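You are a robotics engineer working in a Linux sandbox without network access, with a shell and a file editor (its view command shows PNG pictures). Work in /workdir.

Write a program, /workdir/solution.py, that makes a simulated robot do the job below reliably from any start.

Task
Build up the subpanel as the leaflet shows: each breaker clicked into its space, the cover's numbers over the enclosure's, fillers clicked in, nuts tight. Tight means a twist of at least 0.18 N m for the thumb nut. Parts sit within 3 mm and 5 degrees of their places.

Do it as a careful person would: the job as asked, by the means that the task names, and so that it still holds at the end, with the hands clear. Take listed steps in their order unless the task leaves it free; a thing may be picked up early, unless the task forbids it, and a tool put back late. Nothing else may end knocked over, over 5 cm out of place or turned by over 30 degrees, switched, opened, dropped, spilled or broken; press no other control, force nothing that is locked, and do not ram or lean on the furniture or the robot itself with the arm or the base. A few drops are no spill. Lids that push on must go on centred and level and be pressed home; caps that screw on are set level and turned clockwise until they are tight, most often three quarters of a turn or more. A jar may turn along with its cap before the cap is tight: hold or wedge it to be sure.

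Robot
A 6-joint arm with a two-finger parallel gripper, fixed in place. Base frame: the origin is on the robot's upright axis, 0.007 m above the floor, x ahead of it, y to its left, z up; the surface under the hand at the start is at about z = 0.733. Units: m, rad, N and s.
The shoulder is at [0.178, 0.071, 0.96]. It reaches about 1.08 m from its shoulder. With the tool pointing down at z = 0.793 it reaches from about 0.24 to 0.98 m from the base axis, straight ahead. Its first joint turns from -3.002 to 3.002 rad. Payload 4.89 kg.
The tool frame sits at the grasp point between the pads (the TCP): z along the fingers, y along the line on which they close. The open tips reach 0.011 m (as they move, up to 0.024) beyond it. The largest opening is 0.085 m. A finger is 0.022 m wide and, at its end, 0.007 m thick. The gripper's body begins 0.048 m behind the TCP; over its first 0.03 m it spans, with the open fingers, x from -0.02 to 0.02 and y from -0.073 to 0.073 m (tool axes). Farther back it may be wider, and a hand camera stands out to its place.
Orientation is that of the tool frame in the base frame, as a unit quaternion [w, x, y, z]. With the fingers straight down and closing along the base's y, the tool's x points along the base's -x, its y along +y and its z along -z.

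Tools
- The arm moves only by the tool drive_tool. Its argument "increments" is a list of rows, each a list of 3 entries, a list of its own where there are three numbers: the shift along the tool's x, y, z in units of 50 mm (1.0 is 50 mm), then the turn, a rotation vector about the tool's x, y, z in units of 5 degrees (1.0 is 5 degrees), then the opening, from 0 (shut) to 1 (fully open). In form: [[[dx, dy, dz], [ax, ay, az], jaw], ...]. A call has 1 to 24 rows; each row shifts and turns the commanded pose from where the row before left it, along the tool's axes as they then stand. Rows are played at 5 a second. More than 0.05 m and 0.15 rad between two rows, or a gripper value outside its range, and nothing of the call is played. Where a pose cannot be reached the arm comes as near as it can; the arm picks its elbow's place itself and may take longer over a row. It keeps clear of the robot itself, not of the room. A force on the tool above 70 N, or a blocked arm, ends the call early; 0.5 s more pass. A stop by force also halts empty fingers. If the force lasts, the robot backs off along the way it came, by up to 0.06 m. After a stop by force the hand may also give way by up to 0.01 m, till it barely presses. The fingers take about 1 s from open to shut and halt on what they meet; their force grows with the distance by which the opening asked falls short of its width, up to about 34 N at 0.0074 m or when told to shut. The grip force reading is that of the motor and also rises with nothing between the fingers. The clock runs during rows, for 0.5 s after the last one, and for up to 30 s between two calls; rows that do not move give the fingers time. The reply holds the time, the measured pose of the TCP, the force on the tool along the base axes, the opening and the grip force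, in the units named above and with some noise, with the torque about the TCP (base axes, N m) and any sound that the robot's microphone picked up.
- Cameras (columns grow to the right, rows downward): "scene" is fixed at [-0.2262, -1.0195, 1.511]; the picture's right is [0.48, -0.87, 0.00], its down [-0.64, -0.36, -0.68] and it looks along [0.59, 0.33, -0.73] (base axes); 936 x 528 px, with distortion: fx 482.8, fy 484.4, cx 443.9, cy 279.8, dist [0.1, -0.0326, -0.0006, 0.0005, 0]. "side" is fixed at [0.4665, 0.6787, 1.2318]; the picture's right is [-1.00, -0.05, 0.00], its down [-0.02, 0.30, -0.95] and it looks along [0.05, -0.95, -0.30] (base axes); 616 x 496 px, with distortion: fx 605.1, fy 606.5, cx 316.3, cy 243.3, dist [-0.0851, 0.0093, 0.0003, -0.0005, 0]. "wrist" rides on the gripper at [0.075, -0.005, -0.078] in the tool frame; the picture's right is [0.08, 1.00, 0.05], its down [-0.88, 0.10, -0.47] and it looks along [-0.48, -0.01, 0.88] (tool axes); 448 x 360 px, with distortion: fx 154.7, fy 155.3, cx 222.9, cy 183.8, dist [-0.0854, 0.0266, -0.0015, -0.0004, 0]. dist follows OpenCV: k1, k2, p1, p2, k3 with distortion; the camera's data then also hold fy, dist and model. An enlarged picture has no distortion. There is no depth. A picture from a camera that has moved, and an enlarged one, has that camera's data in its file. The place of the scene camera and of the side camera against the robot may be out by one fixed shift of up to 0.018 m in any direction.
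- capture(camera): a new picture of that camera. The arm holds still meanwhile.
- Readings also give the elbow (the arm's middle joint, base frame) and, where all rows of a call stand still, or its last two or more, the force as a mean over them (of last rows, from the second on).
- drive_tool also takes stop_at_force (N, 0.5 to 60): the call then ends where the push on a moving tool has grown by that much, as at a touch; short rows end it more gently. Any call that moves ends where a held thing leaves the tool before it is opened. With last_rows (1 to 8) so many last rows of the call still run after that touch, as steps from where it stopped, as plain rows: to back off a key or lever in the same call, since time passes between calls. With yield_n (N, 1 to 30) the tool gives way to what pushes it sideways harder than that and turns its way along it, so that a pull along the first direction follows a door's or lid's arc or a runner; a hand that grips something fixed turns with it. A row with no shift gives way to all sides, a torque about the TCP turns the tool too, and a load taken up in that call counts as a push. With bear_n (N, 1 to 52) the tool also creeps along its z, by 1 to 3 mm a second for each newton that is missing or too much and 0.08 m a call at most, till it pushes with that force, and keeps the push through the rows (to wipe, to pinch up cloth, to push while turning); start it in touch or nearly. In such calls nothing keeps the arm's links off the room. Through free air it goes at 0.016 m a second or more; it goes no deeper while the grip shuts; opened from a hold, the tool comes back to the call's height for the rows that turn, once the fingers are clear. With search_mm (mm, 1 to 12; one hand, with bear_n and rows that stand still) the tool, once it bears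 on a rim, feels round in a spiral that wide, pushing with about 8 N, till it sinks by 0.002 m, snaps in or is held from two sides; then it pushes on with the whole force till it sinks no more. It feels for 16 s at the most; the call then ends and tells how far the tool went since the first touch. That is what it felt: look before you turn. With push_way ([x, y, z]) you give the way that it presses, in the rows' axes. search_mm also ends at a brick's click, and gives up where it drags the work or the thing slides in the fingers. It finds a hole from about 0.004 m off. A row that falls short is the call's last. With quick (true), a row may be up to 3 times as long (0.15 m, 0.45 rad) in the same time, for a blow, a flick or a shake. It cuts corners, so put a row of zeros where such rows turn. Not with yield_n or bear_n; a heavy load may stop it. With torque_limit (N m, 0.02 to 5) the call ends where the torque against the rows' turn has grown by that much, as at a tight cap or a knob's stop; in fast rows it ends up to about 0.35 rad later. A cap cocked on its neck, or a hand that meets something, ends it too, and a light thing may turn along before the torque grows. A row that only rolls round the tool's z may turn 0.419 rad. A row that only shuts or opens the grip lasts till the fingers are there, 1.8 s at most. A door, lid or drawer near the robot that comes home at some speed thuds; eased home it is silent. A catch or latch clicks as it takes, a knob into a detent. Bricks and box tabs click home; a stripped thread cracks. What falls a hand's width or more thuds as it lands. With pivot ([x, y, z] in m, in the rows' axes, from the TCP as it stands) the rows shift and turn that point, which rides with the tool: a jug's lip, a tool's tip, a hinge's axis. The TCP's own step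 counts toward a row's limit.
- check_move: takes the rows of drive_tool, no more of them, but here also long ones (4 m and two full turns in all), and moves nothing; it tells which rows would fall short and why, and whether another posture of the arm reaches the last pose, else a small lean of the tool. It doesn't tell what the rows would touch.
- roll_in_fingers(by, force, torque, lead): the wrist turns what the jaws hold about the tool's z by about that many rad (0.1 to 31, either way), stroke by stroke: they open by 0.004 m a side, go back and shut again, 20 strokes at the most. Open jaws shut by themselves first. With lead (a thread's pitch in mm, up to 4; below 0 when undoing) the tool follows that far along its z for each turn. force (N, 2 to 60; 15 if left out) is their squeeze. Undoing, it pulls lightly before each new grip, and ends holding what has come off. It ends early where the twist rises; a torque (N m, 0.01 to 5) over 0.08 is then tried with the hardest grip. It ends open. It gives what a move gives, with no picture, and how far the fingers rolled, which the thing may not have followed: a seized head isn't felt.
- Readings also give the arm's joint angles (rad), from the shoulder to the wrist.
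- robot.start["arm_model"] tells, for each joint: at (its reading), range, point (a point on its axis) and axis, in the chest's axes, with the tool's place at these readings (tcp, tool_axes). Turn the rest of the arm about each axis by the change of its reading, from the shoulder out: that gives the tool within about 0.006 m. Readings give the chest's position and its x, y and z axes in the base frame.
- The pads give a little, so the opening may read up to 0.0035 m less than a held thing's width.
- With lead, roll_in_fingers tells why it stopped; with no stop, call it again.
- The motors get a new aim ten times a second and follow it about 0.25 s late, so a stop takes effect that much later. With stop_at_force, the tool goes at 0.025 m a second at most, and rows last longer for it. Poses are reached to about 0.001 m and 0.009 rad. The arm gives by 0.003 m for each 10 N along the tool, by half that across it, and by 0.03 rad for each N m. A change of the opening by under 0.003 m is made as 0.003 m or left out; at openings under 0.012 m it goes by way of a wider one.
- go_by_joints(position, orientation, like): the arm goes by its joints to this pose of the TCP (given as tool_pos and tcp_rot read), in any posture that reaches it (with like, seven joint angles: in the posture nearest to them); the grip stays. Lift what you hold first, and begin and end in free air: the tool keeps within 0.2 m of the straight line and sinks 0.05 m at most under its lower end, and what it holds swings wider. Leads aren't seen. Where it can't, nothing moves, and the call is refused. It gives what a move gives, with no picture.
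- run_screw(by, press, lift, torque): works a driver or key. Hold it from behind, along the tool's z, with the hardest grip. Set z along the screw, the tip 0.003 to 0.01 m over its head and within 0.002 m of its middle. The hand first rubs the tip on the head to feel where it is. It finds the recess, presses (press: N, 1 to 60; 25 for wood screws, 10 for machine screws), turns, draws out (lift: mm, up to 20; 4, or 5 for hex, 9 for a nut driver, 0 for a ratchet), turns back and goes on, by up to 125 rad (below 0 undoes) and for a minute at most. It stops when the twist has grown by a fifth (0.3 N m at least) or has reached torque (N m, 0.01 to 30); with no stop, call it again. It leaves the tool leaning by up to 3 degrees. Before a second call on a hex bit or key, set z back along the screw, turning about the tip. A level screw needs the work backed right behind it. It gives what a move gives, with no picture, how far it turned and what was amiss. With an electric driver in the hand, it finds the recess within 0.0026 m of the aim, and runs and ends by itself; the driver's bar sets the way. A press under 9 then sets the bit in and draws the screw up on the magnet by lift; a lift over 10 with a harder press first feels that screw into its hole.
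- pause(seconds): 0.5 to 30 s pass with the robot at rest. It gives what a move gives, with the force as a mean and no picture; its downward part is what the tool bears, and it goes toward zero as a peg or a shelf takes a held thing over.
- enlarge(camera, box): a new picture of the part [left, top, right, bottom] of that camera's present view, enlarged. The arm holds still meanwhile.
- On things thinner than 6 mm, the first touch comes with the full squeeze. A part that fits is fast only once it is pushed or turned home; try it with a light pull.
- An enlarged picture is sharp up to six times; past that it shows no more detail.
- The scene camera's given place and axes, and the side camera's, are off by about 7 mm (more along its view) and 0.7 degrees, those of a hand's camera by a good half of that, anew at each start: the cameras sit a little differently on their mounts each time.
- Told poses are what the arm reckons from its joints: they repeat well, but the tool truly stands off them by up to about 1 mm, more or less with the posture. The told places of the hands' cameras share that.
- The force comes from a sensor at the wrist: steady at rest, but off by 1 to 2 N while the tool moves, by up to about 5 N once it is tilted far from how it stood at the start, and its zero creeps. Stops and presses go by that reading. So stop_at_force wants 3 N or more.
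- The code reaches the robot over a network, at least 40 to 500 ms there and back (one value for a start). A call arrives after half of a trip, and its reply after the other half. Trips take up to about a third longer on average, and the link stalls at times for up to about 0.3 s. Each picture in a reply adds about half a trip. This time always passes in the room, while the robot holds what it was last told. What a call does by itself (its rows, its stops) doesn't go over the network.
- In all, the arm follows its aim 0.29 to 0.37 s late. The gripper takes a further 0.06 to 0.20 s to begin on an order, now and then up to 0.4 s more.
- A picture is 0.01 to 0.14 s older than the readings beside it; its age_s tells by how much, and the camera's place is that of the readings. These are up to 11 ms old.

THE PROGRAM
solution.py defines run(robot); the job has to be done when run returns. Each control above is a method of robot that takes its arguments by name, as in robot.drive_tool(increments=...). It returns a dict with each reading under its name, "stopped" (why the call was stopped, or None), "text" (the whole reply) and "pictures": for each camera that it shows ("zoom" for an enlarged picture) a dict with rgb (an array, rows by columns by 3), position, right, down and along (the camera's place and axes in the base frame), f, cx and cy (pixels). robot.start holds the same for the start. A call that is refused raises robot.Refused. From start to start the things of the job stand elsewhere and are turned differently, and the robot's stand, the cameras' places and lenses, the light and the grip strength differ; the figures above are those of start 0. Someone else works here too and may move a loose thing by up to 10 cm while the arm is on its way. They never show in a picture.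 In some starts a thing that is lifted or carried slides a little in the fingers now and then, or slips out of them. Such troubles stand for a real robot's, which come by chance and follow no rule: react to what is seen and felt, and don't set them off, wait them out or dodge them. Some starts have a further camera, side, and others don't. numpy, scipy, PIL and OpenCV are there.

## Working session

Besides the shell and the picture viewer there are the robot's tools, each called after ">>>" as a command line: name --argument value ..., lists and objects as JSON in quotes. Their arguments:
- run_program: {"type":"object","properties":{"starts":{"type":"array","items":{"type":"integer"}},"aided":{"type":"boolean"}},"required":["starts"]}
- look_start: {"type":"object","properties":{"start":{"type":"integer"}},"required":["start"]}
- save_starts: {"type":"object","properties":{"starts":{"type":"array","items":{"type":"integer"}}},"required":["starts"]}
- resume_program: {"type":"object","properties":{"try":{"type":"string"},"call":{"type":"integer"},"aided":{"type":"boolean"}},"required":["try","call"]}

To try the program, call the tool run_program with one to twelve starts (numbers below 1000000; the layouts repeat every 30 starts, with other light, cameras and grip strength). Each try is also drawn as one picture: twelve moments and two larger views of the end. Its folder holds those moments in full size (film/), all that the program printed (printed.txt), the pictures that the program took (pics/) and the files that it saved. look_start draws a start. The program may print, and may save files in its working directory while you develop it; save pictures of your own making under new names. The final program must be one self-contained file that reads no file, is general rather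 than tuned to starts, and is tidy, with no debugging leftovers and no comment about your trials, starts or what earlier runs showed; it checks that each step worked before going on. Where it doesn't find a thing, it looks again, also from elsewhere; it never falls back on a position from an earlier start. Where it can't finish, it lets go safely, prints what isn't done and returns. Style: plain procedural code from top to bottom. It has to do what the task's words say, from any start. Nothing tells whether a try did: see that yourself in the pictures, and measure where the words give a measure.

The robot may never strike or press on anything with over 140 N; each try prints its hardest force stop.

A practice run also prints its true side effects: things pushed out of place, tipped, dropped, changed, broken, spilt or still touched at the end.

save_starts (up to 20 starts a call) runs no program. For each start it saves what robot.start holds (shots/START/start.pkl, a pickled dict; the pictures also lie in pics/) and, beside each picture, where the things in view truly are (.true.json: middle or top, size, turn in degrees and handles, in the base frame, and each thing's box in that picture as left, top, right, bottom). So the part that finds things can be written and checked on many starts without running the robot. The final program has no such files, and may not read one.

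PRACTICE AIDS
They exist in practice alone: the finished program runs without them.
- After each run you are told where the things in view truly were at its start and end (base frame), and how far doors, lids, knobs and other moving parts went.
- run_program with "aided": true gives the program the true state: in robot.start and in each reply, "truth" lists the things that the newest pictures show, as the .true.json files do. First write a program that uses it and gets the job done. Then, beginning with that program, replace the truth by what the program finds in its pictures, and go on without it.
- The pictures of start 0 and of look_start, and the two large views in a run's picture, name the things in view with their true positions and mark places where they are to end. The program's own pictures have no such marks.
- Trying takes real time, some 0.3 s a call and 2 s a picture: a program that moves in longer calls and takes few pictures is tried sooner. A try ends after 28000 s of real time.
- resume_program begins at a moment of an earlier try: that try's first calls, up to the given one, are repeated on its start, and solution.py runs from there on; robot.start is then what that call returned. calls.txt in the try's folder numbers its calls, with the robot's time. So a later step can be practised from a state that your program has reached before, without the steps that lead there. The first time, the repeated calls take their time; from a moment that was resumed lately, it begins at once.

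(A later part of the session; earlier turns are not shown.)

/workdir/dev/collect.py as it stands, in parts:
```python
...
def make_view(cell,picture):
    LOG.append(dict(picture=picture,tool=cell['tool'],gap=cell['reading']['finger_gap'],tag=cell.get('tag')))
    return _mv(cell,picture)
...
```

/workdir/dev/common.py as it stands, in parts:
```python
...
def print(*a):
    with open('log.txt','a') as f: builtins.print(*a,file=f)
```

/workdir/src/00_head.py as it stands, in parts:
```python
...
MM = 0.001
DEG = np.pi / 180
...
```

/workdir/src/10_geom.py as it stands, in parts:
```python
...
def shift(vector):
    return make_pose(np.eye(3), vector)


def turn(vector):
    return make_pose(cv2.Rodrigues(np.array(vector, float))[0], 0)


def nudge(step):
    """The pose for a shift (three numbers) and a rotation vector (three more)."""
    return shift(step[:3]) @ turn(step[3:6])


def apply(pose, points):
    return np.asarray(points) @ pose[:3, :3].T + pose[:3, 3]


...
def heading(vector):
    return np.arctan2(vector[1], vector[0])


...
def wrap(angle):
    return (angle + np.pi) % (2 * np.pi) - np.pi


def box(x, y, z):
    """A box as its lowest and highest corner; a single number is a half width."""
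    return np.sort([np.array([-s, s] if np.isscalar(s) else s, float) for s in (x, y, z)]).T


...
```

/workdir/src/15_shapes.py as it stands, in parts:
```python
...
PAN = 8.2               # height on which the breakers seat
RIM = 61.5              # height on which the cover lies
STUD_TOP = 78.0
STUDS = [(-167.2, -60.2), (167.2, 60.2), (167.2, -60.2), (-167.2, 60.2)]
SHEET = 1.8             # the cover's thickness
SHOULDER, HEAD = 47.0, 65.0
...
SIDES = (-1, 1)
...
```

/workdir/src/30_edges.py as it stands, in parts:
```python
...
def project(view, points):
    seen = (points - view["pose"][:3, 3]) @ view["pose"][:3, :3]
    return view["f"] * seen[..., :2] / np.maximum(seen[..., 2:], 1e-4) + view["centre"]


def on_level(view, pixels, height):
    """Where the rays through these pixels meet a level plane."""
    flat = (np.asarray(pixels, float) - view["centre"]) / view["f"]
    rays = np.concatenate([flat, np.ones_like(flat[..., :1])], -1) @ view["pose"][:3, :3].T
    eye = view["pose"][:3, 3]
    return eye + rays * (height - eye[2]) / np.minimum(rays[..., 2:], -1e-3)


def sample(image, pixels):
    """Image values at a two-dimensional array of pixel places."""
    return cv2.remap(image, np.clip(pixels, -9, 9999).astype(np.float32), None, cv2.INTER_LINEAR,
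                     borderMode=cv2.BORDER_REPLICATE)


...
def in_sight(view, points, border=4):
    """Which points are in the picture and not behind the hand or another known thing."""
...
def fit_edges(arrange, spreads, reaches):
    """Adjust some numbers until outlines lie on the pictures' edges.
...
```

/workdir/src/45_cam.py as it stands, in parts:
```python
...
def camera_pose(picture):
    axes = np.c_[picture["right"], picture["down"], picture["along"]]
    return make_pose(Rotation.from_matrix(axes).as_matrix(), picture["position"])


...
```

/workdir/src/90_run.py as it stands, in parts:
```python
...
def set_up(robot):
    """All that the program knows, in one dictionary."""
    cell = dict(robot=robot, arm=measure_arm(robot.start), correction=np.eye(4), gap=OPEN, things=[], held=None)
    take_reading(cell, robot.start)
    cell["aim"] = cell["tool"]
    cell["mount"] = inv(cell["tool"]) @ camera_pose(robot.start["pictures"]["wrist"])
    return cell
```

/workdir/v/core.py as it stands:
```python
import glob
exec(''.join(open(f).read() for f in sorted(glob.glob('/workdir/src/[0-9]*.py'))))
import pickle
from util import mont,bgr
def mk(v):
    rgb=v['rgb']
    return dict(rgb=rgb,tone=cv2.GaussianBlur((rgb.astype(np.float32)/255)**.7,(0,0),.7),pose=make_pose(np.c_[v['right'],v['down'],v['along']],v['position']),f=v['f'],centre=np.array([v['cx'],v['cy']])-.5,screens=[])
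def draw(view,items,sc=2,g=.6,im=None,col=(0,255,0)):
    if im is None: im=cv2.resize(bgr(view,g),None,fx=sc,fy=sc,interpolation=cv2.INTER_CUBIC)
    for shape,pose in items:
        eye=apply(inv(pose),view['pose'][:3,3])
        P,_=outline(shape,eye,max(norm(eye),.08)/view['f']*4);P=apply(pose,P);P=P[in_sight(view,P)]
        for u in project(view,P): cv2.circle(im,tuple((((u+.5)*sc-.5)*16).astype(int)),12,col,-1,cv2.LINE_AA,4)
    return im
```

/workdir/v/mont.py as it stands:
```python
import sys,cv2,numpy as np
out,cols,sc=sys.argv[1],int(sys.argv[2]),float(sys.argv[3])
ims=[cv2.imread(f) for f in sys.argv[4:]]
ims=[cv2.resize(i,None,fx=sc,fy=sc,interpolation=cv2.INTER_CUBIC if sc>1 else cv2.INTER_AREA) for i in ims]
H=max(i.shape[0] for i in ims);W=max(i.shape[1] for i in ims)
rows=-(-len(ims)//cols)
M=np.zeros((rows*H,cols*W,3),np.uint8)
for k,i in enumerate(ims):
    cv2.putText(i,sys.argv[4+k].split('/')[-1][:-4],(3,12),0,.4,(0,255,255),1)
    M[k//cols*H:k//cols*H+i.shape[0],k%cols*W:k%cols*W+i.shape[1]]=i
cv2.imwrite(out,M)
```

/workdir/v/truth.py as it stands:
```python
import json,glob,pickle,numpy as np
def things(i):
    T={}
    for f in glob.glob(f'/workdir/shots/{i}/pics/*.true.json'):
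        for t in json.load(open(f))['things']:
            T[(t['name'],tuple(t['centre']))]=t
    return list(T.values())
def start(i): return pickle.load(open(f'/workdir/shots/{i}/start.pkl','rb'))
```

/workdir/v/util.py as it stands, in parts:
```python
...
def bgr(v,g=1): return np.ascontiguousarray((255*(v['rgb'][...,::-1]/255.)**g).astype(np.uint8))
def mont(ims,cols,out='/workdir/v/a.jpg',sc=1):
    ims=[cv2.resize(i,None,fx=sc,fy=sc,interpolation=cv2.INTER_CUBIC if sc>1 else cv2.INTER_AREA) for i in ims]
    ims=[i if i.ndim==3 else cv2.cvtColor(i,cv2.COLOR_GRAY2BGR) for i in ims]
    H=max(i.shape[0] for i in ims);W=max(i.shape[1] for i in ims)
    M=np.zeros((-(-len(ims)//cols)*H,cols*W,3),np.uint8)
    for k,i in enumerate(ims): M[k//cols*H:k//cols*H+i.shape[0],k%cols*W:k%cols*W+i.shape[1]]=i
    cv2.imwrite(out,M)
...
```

```bash
cd /workdir && cut -c1-330 runs/014*/log.txt
```

```text
roll -2.72 376.6 [ 3.53 -1.71 -1.8 ] F [ 0.37  0.17 -0.7 ] T [-0.03  0.05  0.01] gap 36.0 {}
roll -2.60 379.3 [ 3.26 -1.54 -1.6 ] F [ 0.01  0.78 -0.4 ] T [-0.12  0.03  0.02] gap 25.3 {}
roll -2.48 380.2 [ 3.26 -1.54 -1.6 ] F [ 0.39  0.31 -0.5 ] T [-0.05  0.05  0.03] gap 25.3 {}
roll -2.36 381.2 [ 3.26 -1.54 -1.6 ] F [ 0.6  1.  -0.4] T [-0.15  0.07  0.02] gap 25.3 {}
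roll -2.24 382.1 [ 3.26 -1.54 -1.7 ] F [ 0.33  0.39 -0.7 ] T [-0.05  0.03  0.  ] gap 25.3 {}
roll -2.12 383.1 [ 3.26 -1.54 -1.7 ] F [ 0.56  0.58 -0.3 ] T [-0.1   0.09  0.02] gap 25.3 {}
roll -2.00 384.0 [ 3.26 -1.54 -1.7 ] F [ 0.16  0.13 -0.1 ] T [-0.05  0.03  0.  ] gap 25.3 {}
roll -1.88 385.0 [ 3.26 -1.54 -1.7 ] F [ 1.11  0.38 -0.5 ] T [-0.08  0.17  0.02] gap 25.3 {}
roll -1.76 385.9 [ 3.26 -1.54 -1.7 ] F [ 0.84  0.55 -0.5 ] T [-0.1   0.14  0.01] gap 25.3 {}
roll -1.64 386.9 [ 3.26 -1.54 -1.8 ] F [ 0.53  0.3  -0.2 ] T [-0.06  0.07  0.03] gap 25.3 {}
roll -1.52 387.8 [ 3.26 -1.54 -1.8 ] F [ 0.45  0.88 -0.4 ] T [-0.35 -0.08  0.01] gap 25.3 {}
roll -1.40 388.8 [ 3.34 -1.48 -1.8 ] F [ 0.27  1.89 -0.9 ] T [-0.53  0.08  0.01] gap 25.3 {}
roll -1.28 389.7 [ 3.34 -1.48 -1.9 ] F [ 0.83  1.83 -0.4 ] T [-0.48  0.08  0.  ] gap 25.3 {}
roll -1.16 390.7 [ 3.34 -1.48 -1.9 ] F [ 0.18  1.69 -0.3 ] T [-0.36  0.13  0.01] gap 25.3 {}
roll -1.04 391.6 [ 3.34 -1.48 -1.9 ] F [ 0.96  1.04 -0.3 ] T [-0.3   0.21  0.02] gap 25.3 {}
roll -0.93 392.6 [ 3.34 -1.48 -1.9 ] F [ 0.43  1.38 -0.9 ] T [-0.34  0.15  0.02] gap 25.3 {}
roll -0.80 393.5 [ 3.4  -1.56 -1.9 ] F [ 0.81  0.91 -0.2 ] T [-0.25  0.22  0.  ] gap 25.3 {}
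roll -0.68 394.4 [ 3.4  -1.56 -1.9 ] F [ 1.24  1.01 -0.3 ] T [-0.33  0.29  0.04] gap 25.3 {}
roll -0.56 395.4 [ 3.4  -1.56 -2.  ] F [ 1.2   1.23 -0.3 ] T [-0.31  0.27  0.04] gap 25.3 {}
roll -0.45 396.4 [ 3.47 -1.64 -2.  ] F [ 2.21  2.04 -0.9 ] T [-0.52  0.35  0.08] gap 25.3 {}
roll -0.33 397.5 [ 3.33 -1.62 -2.  ] F [-1.43  0.65  0.3 ] T [-0.28  0.56  0.12] gap 25.3 {}
roll -0.20 398.6 [ 3.17 -1.75 -2.1 ] F [ 1.44  1.55 -0.4 ] T [-0.03 -0.46  0.05] gap 25.3 {}
roll -0.09 399.6 [ 3.17 -1.75 -2.2 ] F [ 2.71 -0.64  0.4 ] T [-0.23  0.6   0.13] gap 25.3 {}
roll 0.03 400.5 [ 3.04 -1.59 -2.2 ] F [ 1.38 -1.07  1.3 ] T [0.06 0.81 0.4 ] gap 25.3 {}
roll 0.14 401.5 [ 2.97 -1.65 -2.2 ] F [ 1.15 -1.26  1.1 ] T [0.02 0.74 0.38] gap 25.3 {}
roll 0.26 402.4 [ 3.08 -1.95 -2.2 ] F [-2.3  3.8 -1.2] T [-0.07 -0.48  0.74] gap 25.3 {}
roll 0.37 403.4 [ 3.14 -1.39 -2.2 ] F [-1.   -0.68  0.5 ] T [-0.22  0.24  0.78] gap 25.3 {}
roll 0.49 404.3 [ 3.07 -1.31 -2.2 ] F [-3.15  3.89 -1.1 ] T [-0.33 -0.33  0.95] gap 25.3 {}
roll 0.61 405.3 [ 3.12 -1.53 -2.3 ] F [-2.66  3.12 -0.5 ] T [0.19 0.29 1.16] gap 25.5 {}
roll 0.72 406.2 [ 3.28 -1.4  -2.3 ] F [-0.21  1.37 -0.8 ] T [0.25 0.28 1.3 ] gap 25.5 {}
roll 0.89 407.2 [ 3.51 -1.85 -2.2 ] F [ 0.95  2.32 -1.7 ] T [0.26 0.22 0.19] gap 25.5 {}
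roll 0.99 408.1 [ 3.26 -1.54 -2.2 ] F [ 0.07 -2.   -0.8 ] T [0.22 0.31 0.09] gap 26.0 {}
roll 1.09 409.1 [ 3.45 -1.14 -2.5 ] F [ 2.46  1.09 -0.7 ] T [-0.15  0.06  0.96] gap 26.0 {}
roll 1.22 410.2 [ 3.52 -1.07 -2.7 ] F [ 2.46  3.15 -0.8 ] T [-0.56 -0.03  0.74] gap 26.0 {}
roll 1.35 412.1 [ 3.47 -1.64 -3.  ] F [ 1.85  3.43 -3.4 ] T [-0.77 -0.05  0.21] gap 25.5 {}
roll 1.45 413.1 [ 3.4  -1.56 -3.1 ] F [ 1.18  0.44 -5.3 ] T [-0.15  0.09  0.95] gap 25.3 {}
roll 1.60 414.0 [ 4.06 -2.05 -3.2 ] F [-0.71 -0.71 -5.8 ] T [-0.67  0.03 -0.03] gap 25.3 {}
roll 1.72 415.0 [ 3.97 -2.26 -3.3 ] F [  0.71   1.35 -11.  ] T [ 0.57 -0.02  0.17] gap 25.5 {}
roll 1.84 415.9 [ 3.86 -1.96 -3.3 ] F [-0.28 -2.03 -7.1 ] T [ 0.28 -0.24 -0.02] gap 25.5 {}
roll 1.96 416.9 [ 4.06 -1.41 -3.3 ] F [ 1.12  0.52 -4.6 ] T [-1.01  0.66  0.31] gap 25.5 {}
roll 2.08 417.8 [ 3.06 -2.09 -3.4 ] F [-0.68 -1.71 -7.5 ] T [ 0.08 -0.46  0.01] gap 25.5 {}
roll 2.20 418.8 [ 3.26 -1.54 -3.5 ] F [  1.45   0.91 -11.4 ] T [0.37 0.03 0.03] gap 25.5 {}
roll 2.32 419.7 [ 3.57 -1.29 -3.5 ] F [ 0.49  1.94 -7.  ] T [-0.64  0.39  0.42] gap 25.5 {}
roll 2.44 420.6 [ 3.25 -1.68 -3.5 ] F [-0.1   1.08 -8.4 ] T [-0.18 -0.59  0.3 ] gap 25.5 {}
roll 2.56 421.6 [ 3.54 -1.57 -3.5 ] F [ 1.22  2.79 -9.1 ] T [-0.31  0.05  0.27] gap 25.5 {}
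roll 2.68 422.6 [ 3.71 -1.31 -3.5 ] F [ 0.87  0.83 -7.1 ] T [-0.42  0.04  0.27] gap 25.5 {}
[{'name': 'thumb nut', 'centre': [0.382, 0.445, 0.811], 'size': [0.026, 0.026, 0.015], 'yaw': -61.0, 'tilt': 0, 'foot_top_z': [0.804, 0.818]}]
```

```bash
cd /workdir
sed -i 's/^RIM = 61.5 /RIM = 62.0 /; s/^SHEET = 1.8 /SHEET = 2.0 /' src/15_shapes.py
cd v && cat >> core.py <<'E'
np.set_printoptions(precision=2,suppress=True,linewidth=200)
class R: pass
def tr(st,name): return [t for t in st if name in t['name']]
def tpose(t): return shift([*t['centre'][:2],t['foot_top_z'][0]])@turn(t['yaw']*DEG*Z)
def load(path):
    import truth,re
    d=pickle.load(open(path+'/views.pkl','rb'));r=R();r.start=d['start'];cell=set_up(r);views=[]
    for l in d['log']:
        cell['reading']={'finger_gap':l['gap']};v=make_view(cell,l['picture']);v['rgb']=l['picture']['rgb'];v['tag']=l['tag'];v['tool']=l['tool'];views.append(v)
    return cell,views,truth.things(int(re.findall(r'start(\d+)',path)[0])%30)
RUNS=sorted(glob.glob('/workdir/runs/00[78]_*'))
E
cat > col1.py <<'E'
from core import *
ims=[]
for p in RUNS:
    cell,views,T=load(p)
    S=[v for v in views if v['tag']=='survey'];E=tpose(tr(T,'encl')[0]);z=E[2,3];u=tr(T,'encl')[0]['size'][0]/360
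    def feat(P):
        out=[]
        for v in S:
            Q=P[in_sight(v,P)]
            if len(Q): out.append(sample(v['colours'],project(v,Q)[None])[0])
        c=np.log(np.vstack(out)+.03);return np.c_[c.max(1),c[:,0]-c[:,1],(c[:,0]+c[:,1])/2-c[:,2]]
    g=np.random.default_rng(0)
    C=np.array([t['centre'] for t in T]);P=C[g.integers(len(C),size=3000)]+g.normal(0,.06,(3000,3));P[:,2]=z
    f=feat(P);t=np.median(f,0);near=f[(abs(f-t)<[.6,.15,.2]).all(1)]
    fl=feat(apply(E,np.array([[s*168,y,62] for s in SIDES for y in range(-40,40,5)])*u))
    cv=feat(apply(tpose(tr(T,'cover')[0]),np.array([[x,s*62,2] for s in SIDES for x in range(60,150,5)])*u))
    inn=feat(apply(E,np.array([[x,0,8] for x in range(-100,100,5)])*u))
    bd=feat(np.array([[*b['centre'][:2],b['foot_top_z'][1]] for b in tr(T,'breaker') if b['tilt']]))
    print(p[-7:],round(cell['tool'][2,3]-z,3),'tab',t,near.std(0),'flange',np.median(fl,0)-t,'cover',np.median(cv,0)-t,'in',np.median(inn,0)-t,'body',np.percentile(bd[:,0],[50,95])-t[0])
    ims.append(bgr(S[3],.8))
mont(ims,4,sc=.75)
E
python3 col1.py
```

```text
_start0 0.272 tab [-0.58  0.12  0.43] [0.21 0.02 0.05] flange [ 0.06 -0.07 -0.31] cover [ 0.12 -0.07 -0.31] in [-0.93 -0.05 -0.29] body [-1.18 -0.74]
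_start1 0.315 tab [-0.49  0.17  0.17] [0.21 0.04 0.05] flange [ 0.13 -0.17 -0.26] cover [ 0.2  -0.16 -0.26] in [-0.45 -0.15 -0.26] body [-0.94 -0.38]
start10 0.259 tab [-0.59  0.17  0.32] [0.19 0.03 0.07] flange [ 0.07 -0.11 -0.33] cover [ 0.21 -0.1  -0.33] in [-0.65 -0.08 -0.31] body [-1.05 -0.5 ]
start12 0.323 tab [-0.64  0.23  0.37] [0.24 0.04 0.08] flange [ 0.25 -0.17 -0.28] cover [ 0.38 -0.17 -0.28] in [-0.32 -0.14 -0.26] body [-0.91 -0.21]
start13 0.275 tab [-0.57  0.03  0.19] [0.23 0.03 0.05] flange [ 0.13 -0.13 -0.23] cover [ 0.16 -0.14 -0.22] in [-0.49 -0.12 -0.22] body [-1.2  -0.65]
start17 0.293 tab [-0.69  0.06  0.26] [0.22 0.02 0.07] flange [ 0.27 -0.06 -0.27] cover [ 0.32 -0.06 -0.26] in [-0.37 -0.03 -0.22] body [-0.8  -0.01]
_start2 0.299 tab [-1.05  0.08  0.27] [0.23 0.04 0.07] flange [ 0.26 -0.07 -0.23] cover [ 0.31 -0.08 -0.24] in [-0.43 -0.01 -0.16] body [-1.   -0.42]
start20 0.254 tab [-0.76  0.04  0.23] [0.21 0.02 0.05] flange [ 0.22 -0.09 -0.27] cover [ 0.31 -0.09 -0.27] in [-0.57 -0.06 -0.22] body [-0.85 -0.3 ]
start21 0.343 tab [-0.56  0.32  0.39] [0.22 0.06 0.05] flange [ 0.17 -0.25 -0.26] cover [ 0.15 -0.24 -0.26] in [-0.53 -0.2  -0.18] body [-1.13 -0.62]
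start22 0.315 tab [-0.5   0.12  0.37] [0.18 0.03 0.09] flange [ 0.26 -0.07 -0.36] cover [ 0.28 -0.08 -0.37] in [-0.41 -0.04 -0.31] body [-0.8  -0.36]
_start6 0.326 tab [-0.4   0.23  0.22] [0.25 0.05 0.07] flange [ 0.21 -0.12 -0.19] cover [ 0.23 -0.12 -0.19] in [-0.31 -0.1  -0.18] body [-0.97 -0.34]
_start7 0.277 tab [-0.46  0.1   0.36] [0.21 0.03 0.06] flange [ 0.3  -0.1  -0.32] cover [ 0.35 -0.1  -0.32] in [-0.32 -0.05 -0.28] body [-0.87 -0.35]
```

View /workdir/v/a.jpg

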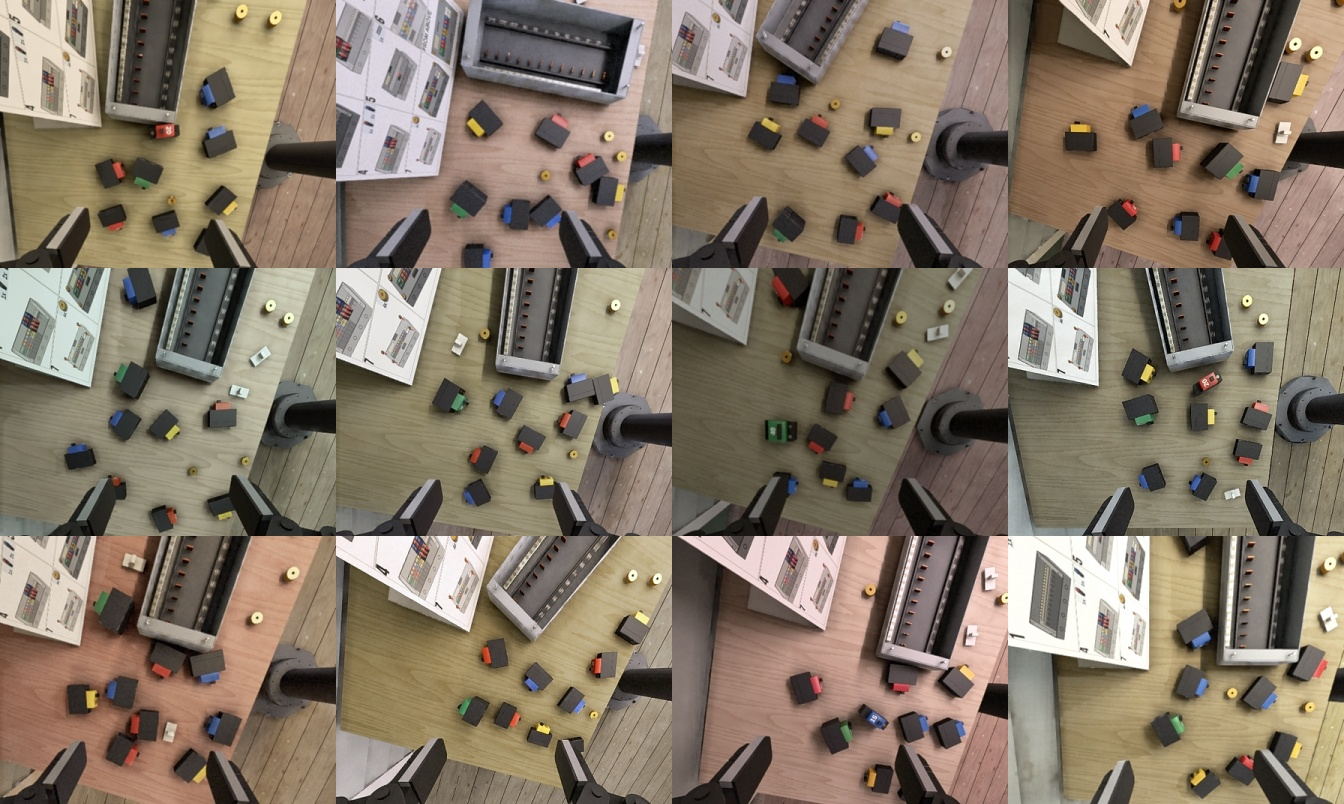

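```bash
cd /workdir && cat > src/25_colour.py <<'E'


# ---------------------------------------------------------------- telling colours apart

TINTS = ["wood", "grey", "pale", "dark", "red", "blue", "yellow", "green", "brass"]
HUES = {"red": 33, "yellow": 82, "green": 168, "blue": -112}


def tint_of(colours):
    """Brightness and two colour differences, all as logarithms, so that shade hardly changes the last two."""
    red, green, blue = np.moveaxis(np.log(colours + 0.03), -1, 0)
    return np.stack([np.maximum(red, np.maximum(green, blue)), red - green, (red + green - 2 * blue) / 3 ** 0.5], -1)


def ramp(values, zero, one):
    return np.clip((values - zero) / (one - zero), 0, 1)


def sort_tints(view, wood, grey):
    """Give a view maps, from 0 to 1, of how much each pixel looks like each of the tints."""
    light, first, second = np.moveaxis(tint_of(view["colours"]) - [wood[0], *grey[1:]], -1, 0)
    warmth = norm(wood[1:] - grey[1:])
    strength, hue = np.hypot(first, second), np.arctan2(second, first)
    from_wood = np.hypot(first - wood[1] + grey[1], second - wood[2] + grey[2])
    plain = ramp(strength, 0.7 * warmth, 0.35 * warmth)
    maps = {name: ramp(abs(wrap(hue - HUES[name] * DEG)), wide * DEG, wide / 2 * DEG) * ramp(strength, weak, 1.4 * weak)
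            * ramp(light, -1.9, -1.4) for name, wide, weak in (("red", 30, warmth + 0.13), ("yellow", 28, warmth + 0.13),
                                                             ("green", 50, 0.2), ("blue", 45, 0.26))}
    maps["wood"] = ramp(from_wood, 0.7 * warmth, 0.35 * warmth) * ramp(light, -1.7, -1.2)
    maps["dark"] = np.maximum(plain * ramp(light, 0.3, -0.3), ramp(light, -1.4, -1.9))
    maps["grey"] = np.maximum(plain, maps["dark"])
    maps["pale"] = plain * ramp(light, -0.5, 0)
    maps["brass"] = np.maximum(maps["yellow"], ramp(abs(hue - 92 * DEG), 35 * DEG, 20 * DEG) * ramp(strength, 0.08, 0.2)
                               * ramp(light, 0.3, 0.45))
    view["tints"] = np.stack([maps[name] for name in TINTS]).astype(np.float32)
E
cd v && cat >> core.py <<'E'
PAL=np.array([[60,90,130],[0,0,0],[255,255,255],[90,90,90],[0,0,255],[255,80,0],[0,130,130],[0,255,0],[0,125,125]])
def tintim(v): return np.clip(np.tensordot(v['tints'],PAL,(0,0)),0,255).astype(np.uint8)
def true_refs(views,T):
    S=[v for v in views if v['tag']=='survey'];E=tpose(tr(T,'encl')[0]);z=E[2,3];u=tr(T,'encl')[0]['size'][0]/360
    def feat(P): return tint_of(np.vstack([sample(v['colours'],project(v,P)[None])[0][in_sight(v,P)] for v in S]))
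    g=np.random.default_rng(0)
    C=np.array([t['centre'] for t in T]);P=C[g.integers(len(C),size=3000)]+g.normal(0,.06,(3000,3));P[:,2]=z
    return np.median(feat(P),0),np.median(feat(apply(E,np.array([[s*168,y,62] for s in SIDES for y in range(-40,40,5)])*u)),0)
E
cat > col2.py <<'E'
from core import *
ims=[]
for p in RUNS:
    cell,views,T=load(p)
    v=[v for v in views if v['tag']=='survey'][3]
    sort_tints(v,*true_refs(views,T));ims.append(tintim(v))
mont(ims,4,sc=.75)
E
python3 col2.py
```

```text
(no output)
```

View /workdir/v/a.jpg

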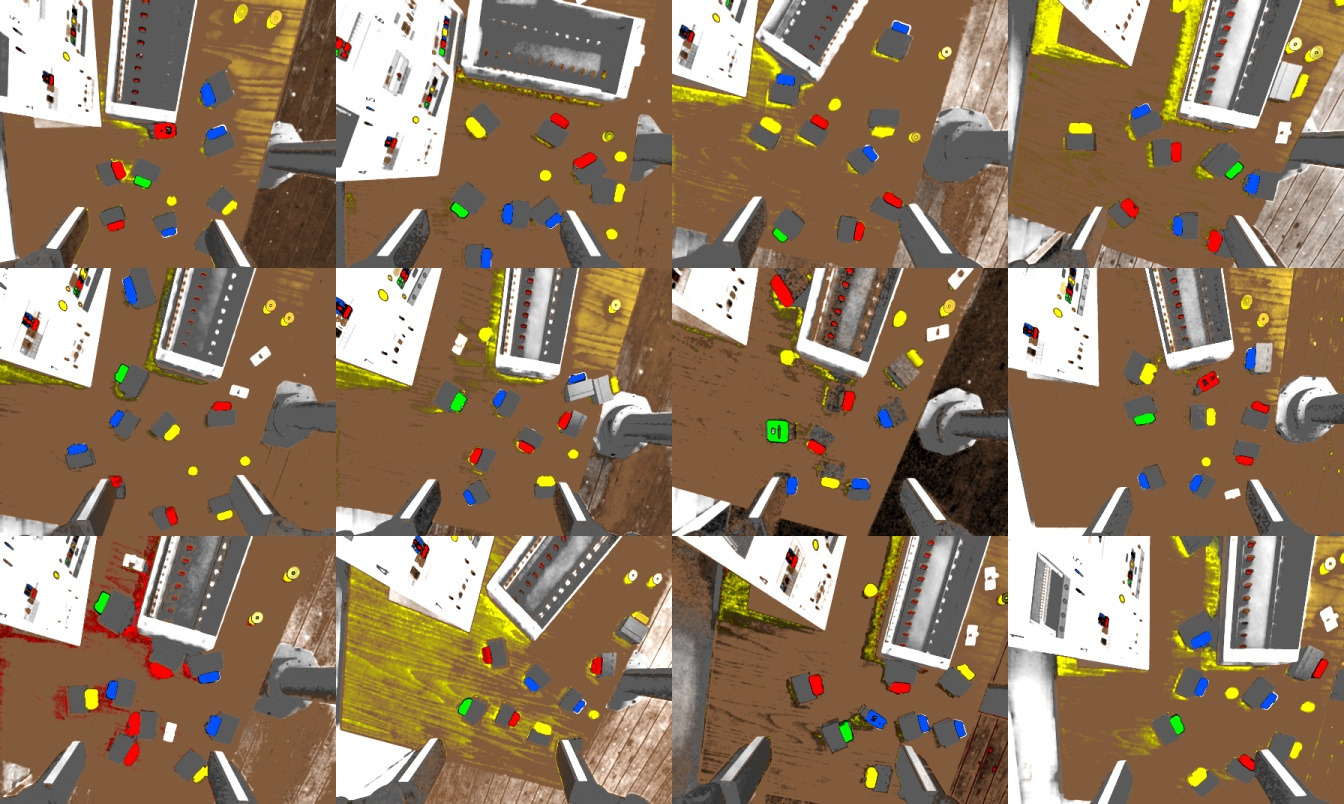

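```bash
cd /workdir/v && export OMP_NUM_THREADS=1 && cat > lf0.py <<'E'
from core import *
import truth
ims=[]
for i in (0,1,6,13):
    s=truth.start(i);ims.append(bgr(s['pictures']['scene'])[:400,330:870])
for p in RUNS[:2]:
    cell,views,T=load(p)
    ims.append(bgr([v for v in views if v['tag']=='survey'][2]))
mont(ims,3,sc=.9)
E
python3 lf0.py
```

```text
(no output)
```

View /workdir/v/a.jpg

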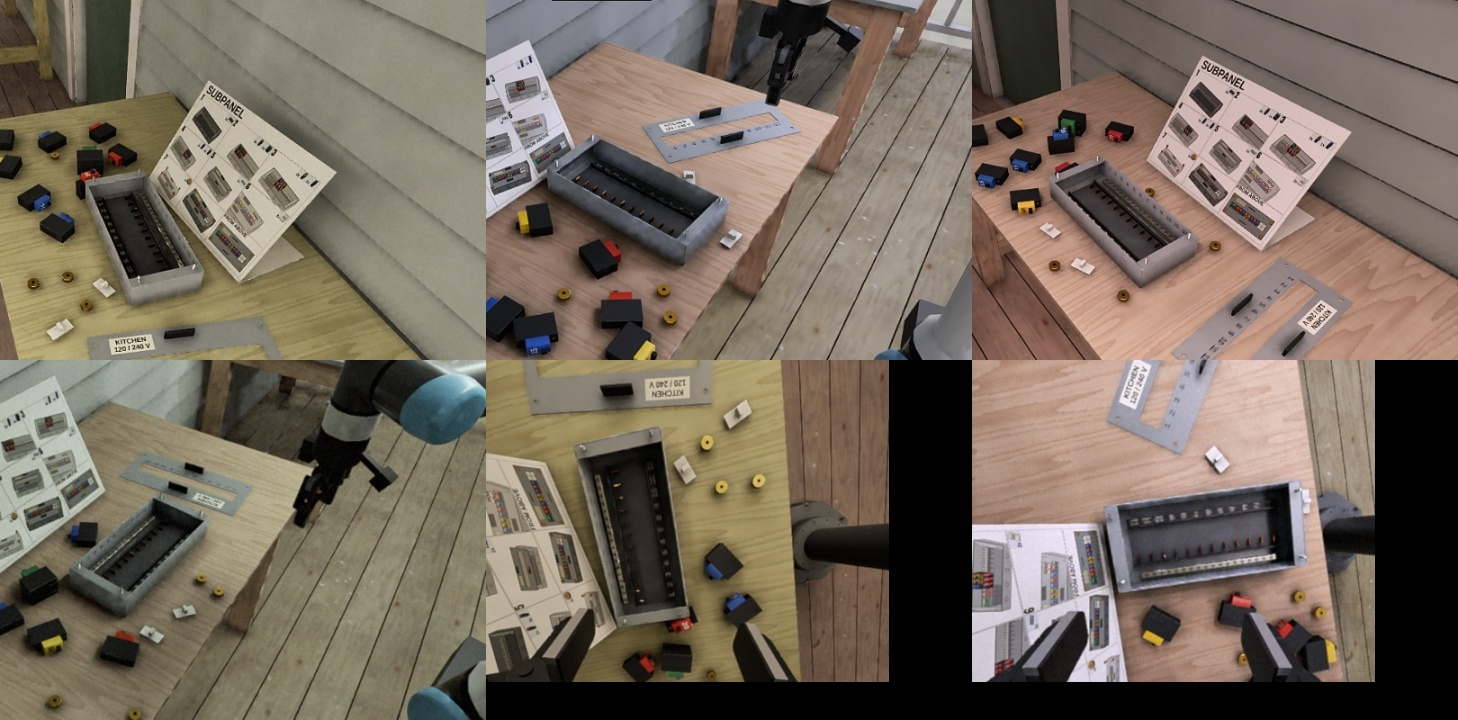

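```bash
cd /workdir/v && export OMP_NUM_THREADS=1 && cat > lf1.py <<'E'
from core import *
import truth
for i,x0,pts in((6,972,[(1147,159),(1263,249),(1351,132),(1204,56)]),(0,0,[(155,181),(240,282),(336,174),(210,81)])):
    s=truth.start(i);p=s['pictures']['scene'];T=truth.things(i);z=T[0]['foot_top_z'][0]
    u=(np.array(pts,float)-[x0,0])/.9+[330,0]
    K=np.array([[p['f'],0,p['cx']],[0,p['fy'],p['cy']],[0,0,1]])
    n=cv2.undistortPoints(u[None],K,np.array(p['dist']))[:,0]
    v=dict(pose=camera_pose(p),f=1,centre=0)
    def P(q): return apply(shift([q[0],q[1],z+.002])@turn(q[2]*Z)@turn(q[5]*X),[[-q[3]/2,0,0],[q[3]/2,0,0],[q[3]/2,q[4],0],[-q[3]/2,q[4],0]])
    b=on_level(v,n[:2],z)
    r=least_squares(lambda q:(project(v,P(q))-n).ravel()*p['f'],[*b.mean(0)[:2],heading(b[1]-b[0]),.4,.3,1])
    print(i,r.x*[1e3,1e3,1/DEG,1e3,1e3,1/DEG],r.fun,tr(T,'encl')[0]['size'])
    if i==0:
        q=r.x;L=shift([q[0],q[1],z+.002])@turn(q[2]*Z)@turn(q[5]*X);np.save('L0.npy',L)
E
python3 lf1.py; python3 mont.py a.jpg 6 .45 ../runs/003_start0/pics/00[3-8]*.png ../runs/004_start0/pics/*zoom.png
```

```text
6 [748.98 567.4  -40.77 443.96 310.96  58.93] [ 0.7  -0.15 -0.76 -0.09  0.76 -0.23 -0.75  0.52] [0.376, 0.167, 0.081]
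0 [ 593.34 -828.05 -126.7   408.41  292.01   62.58] [-1.48 -0.57  1.49  0.97 -1.46 -0.5   1.55  0.09] [0.374, 0.166, 0.081]
```

View /workdir/v/a.jpg

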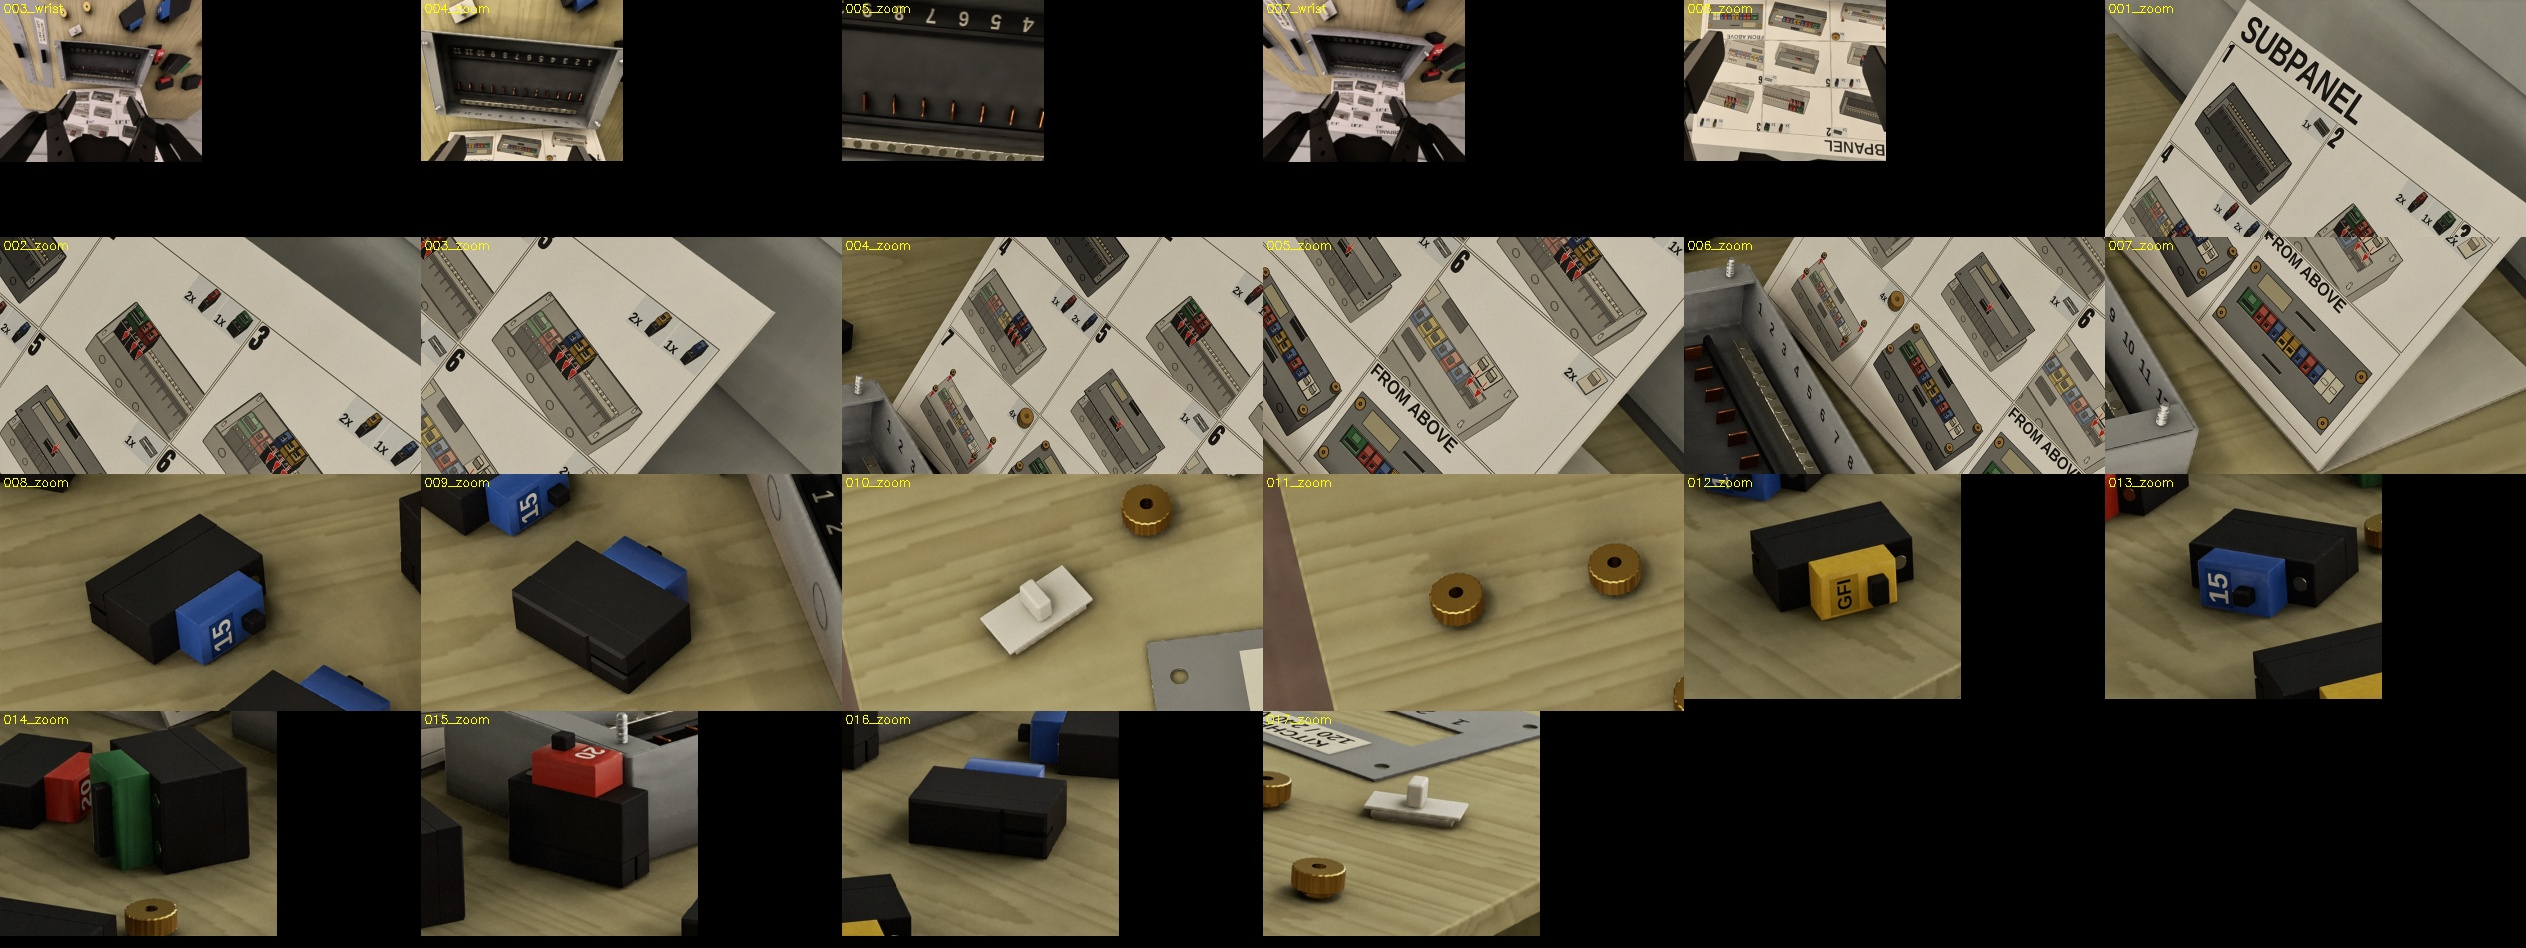

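```bash
cd /workdir/v && export OMP_NUM_THREADS=1 && cat > lf2.py <<'E'
from core import *
import json
def jv(f):
    j=json.load(open(f+'.json'));j=j.get('camera',j) if isinstance(j.get('camera'),dict) else j
    j['rgb']=cv2.imread(f+'.png')[...,::-1];j.setdefault('f',j.get('fx'));return mk(j)
V=[jv('../runs/004_start0/pics/00%d_zoom'%k) for k in range(1,8)]
L=np.load('L0.npy');sh=dict(boxes=np.array([box(210,(0,297),(-.1,0))])*MM)
def P(n): return L@nudge(n[:6])@np.diag([1,1+n[6],1,1])
n,s=fit_edges(lambda n:[(v,sh,P(n)) for v in V],[.02]*3+[.05]*3+[.02],[12,8,6,4,3,2,1,1]);print(n*1000,s);L=P(n);print(np.degrees(np.arccos(L[2,2])),L[:3,3])
ppm=3.2;Xg,Yg=np.meshgrid(np.arange(-215,215,1/ppm),np.arange(302,-5,-1/ppm));Q=apply(L,np.dstack([Xg,Yg,0*Xg])*MM)
im=np.zeros(Xg.shape+(3,),np.uint8)
for v in V:
    u=project(v,Q);ok=((u>1)&(u<[934,524])).all(2);im[ok]=sample(bgr(v),u)[ok]
for x in range(-200,210,20):
    cv2.putText(im,str(x),(int((x+215)*ppm)-10,12),0,.4,(0,255,255))
    for y in range(0,300,20): cv2.drawMarker(im,(int((x+215)*ppm),int((302-y)*ppm)),(255,0,255),0,5);cv2.putText(im,str(y),(0,int((302-y)*ppm)+4),0,.4,(0,255,255))
cv2.imwrite('a.jpg',im)
E
python3 lf2.py
```

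```text
[-18.71  -9.17 -14.32 -58.4   21.02  12.26   0.48] 0.9755073477956613
59.23617170328801 [ 0.61 -0.82  0.72]
```

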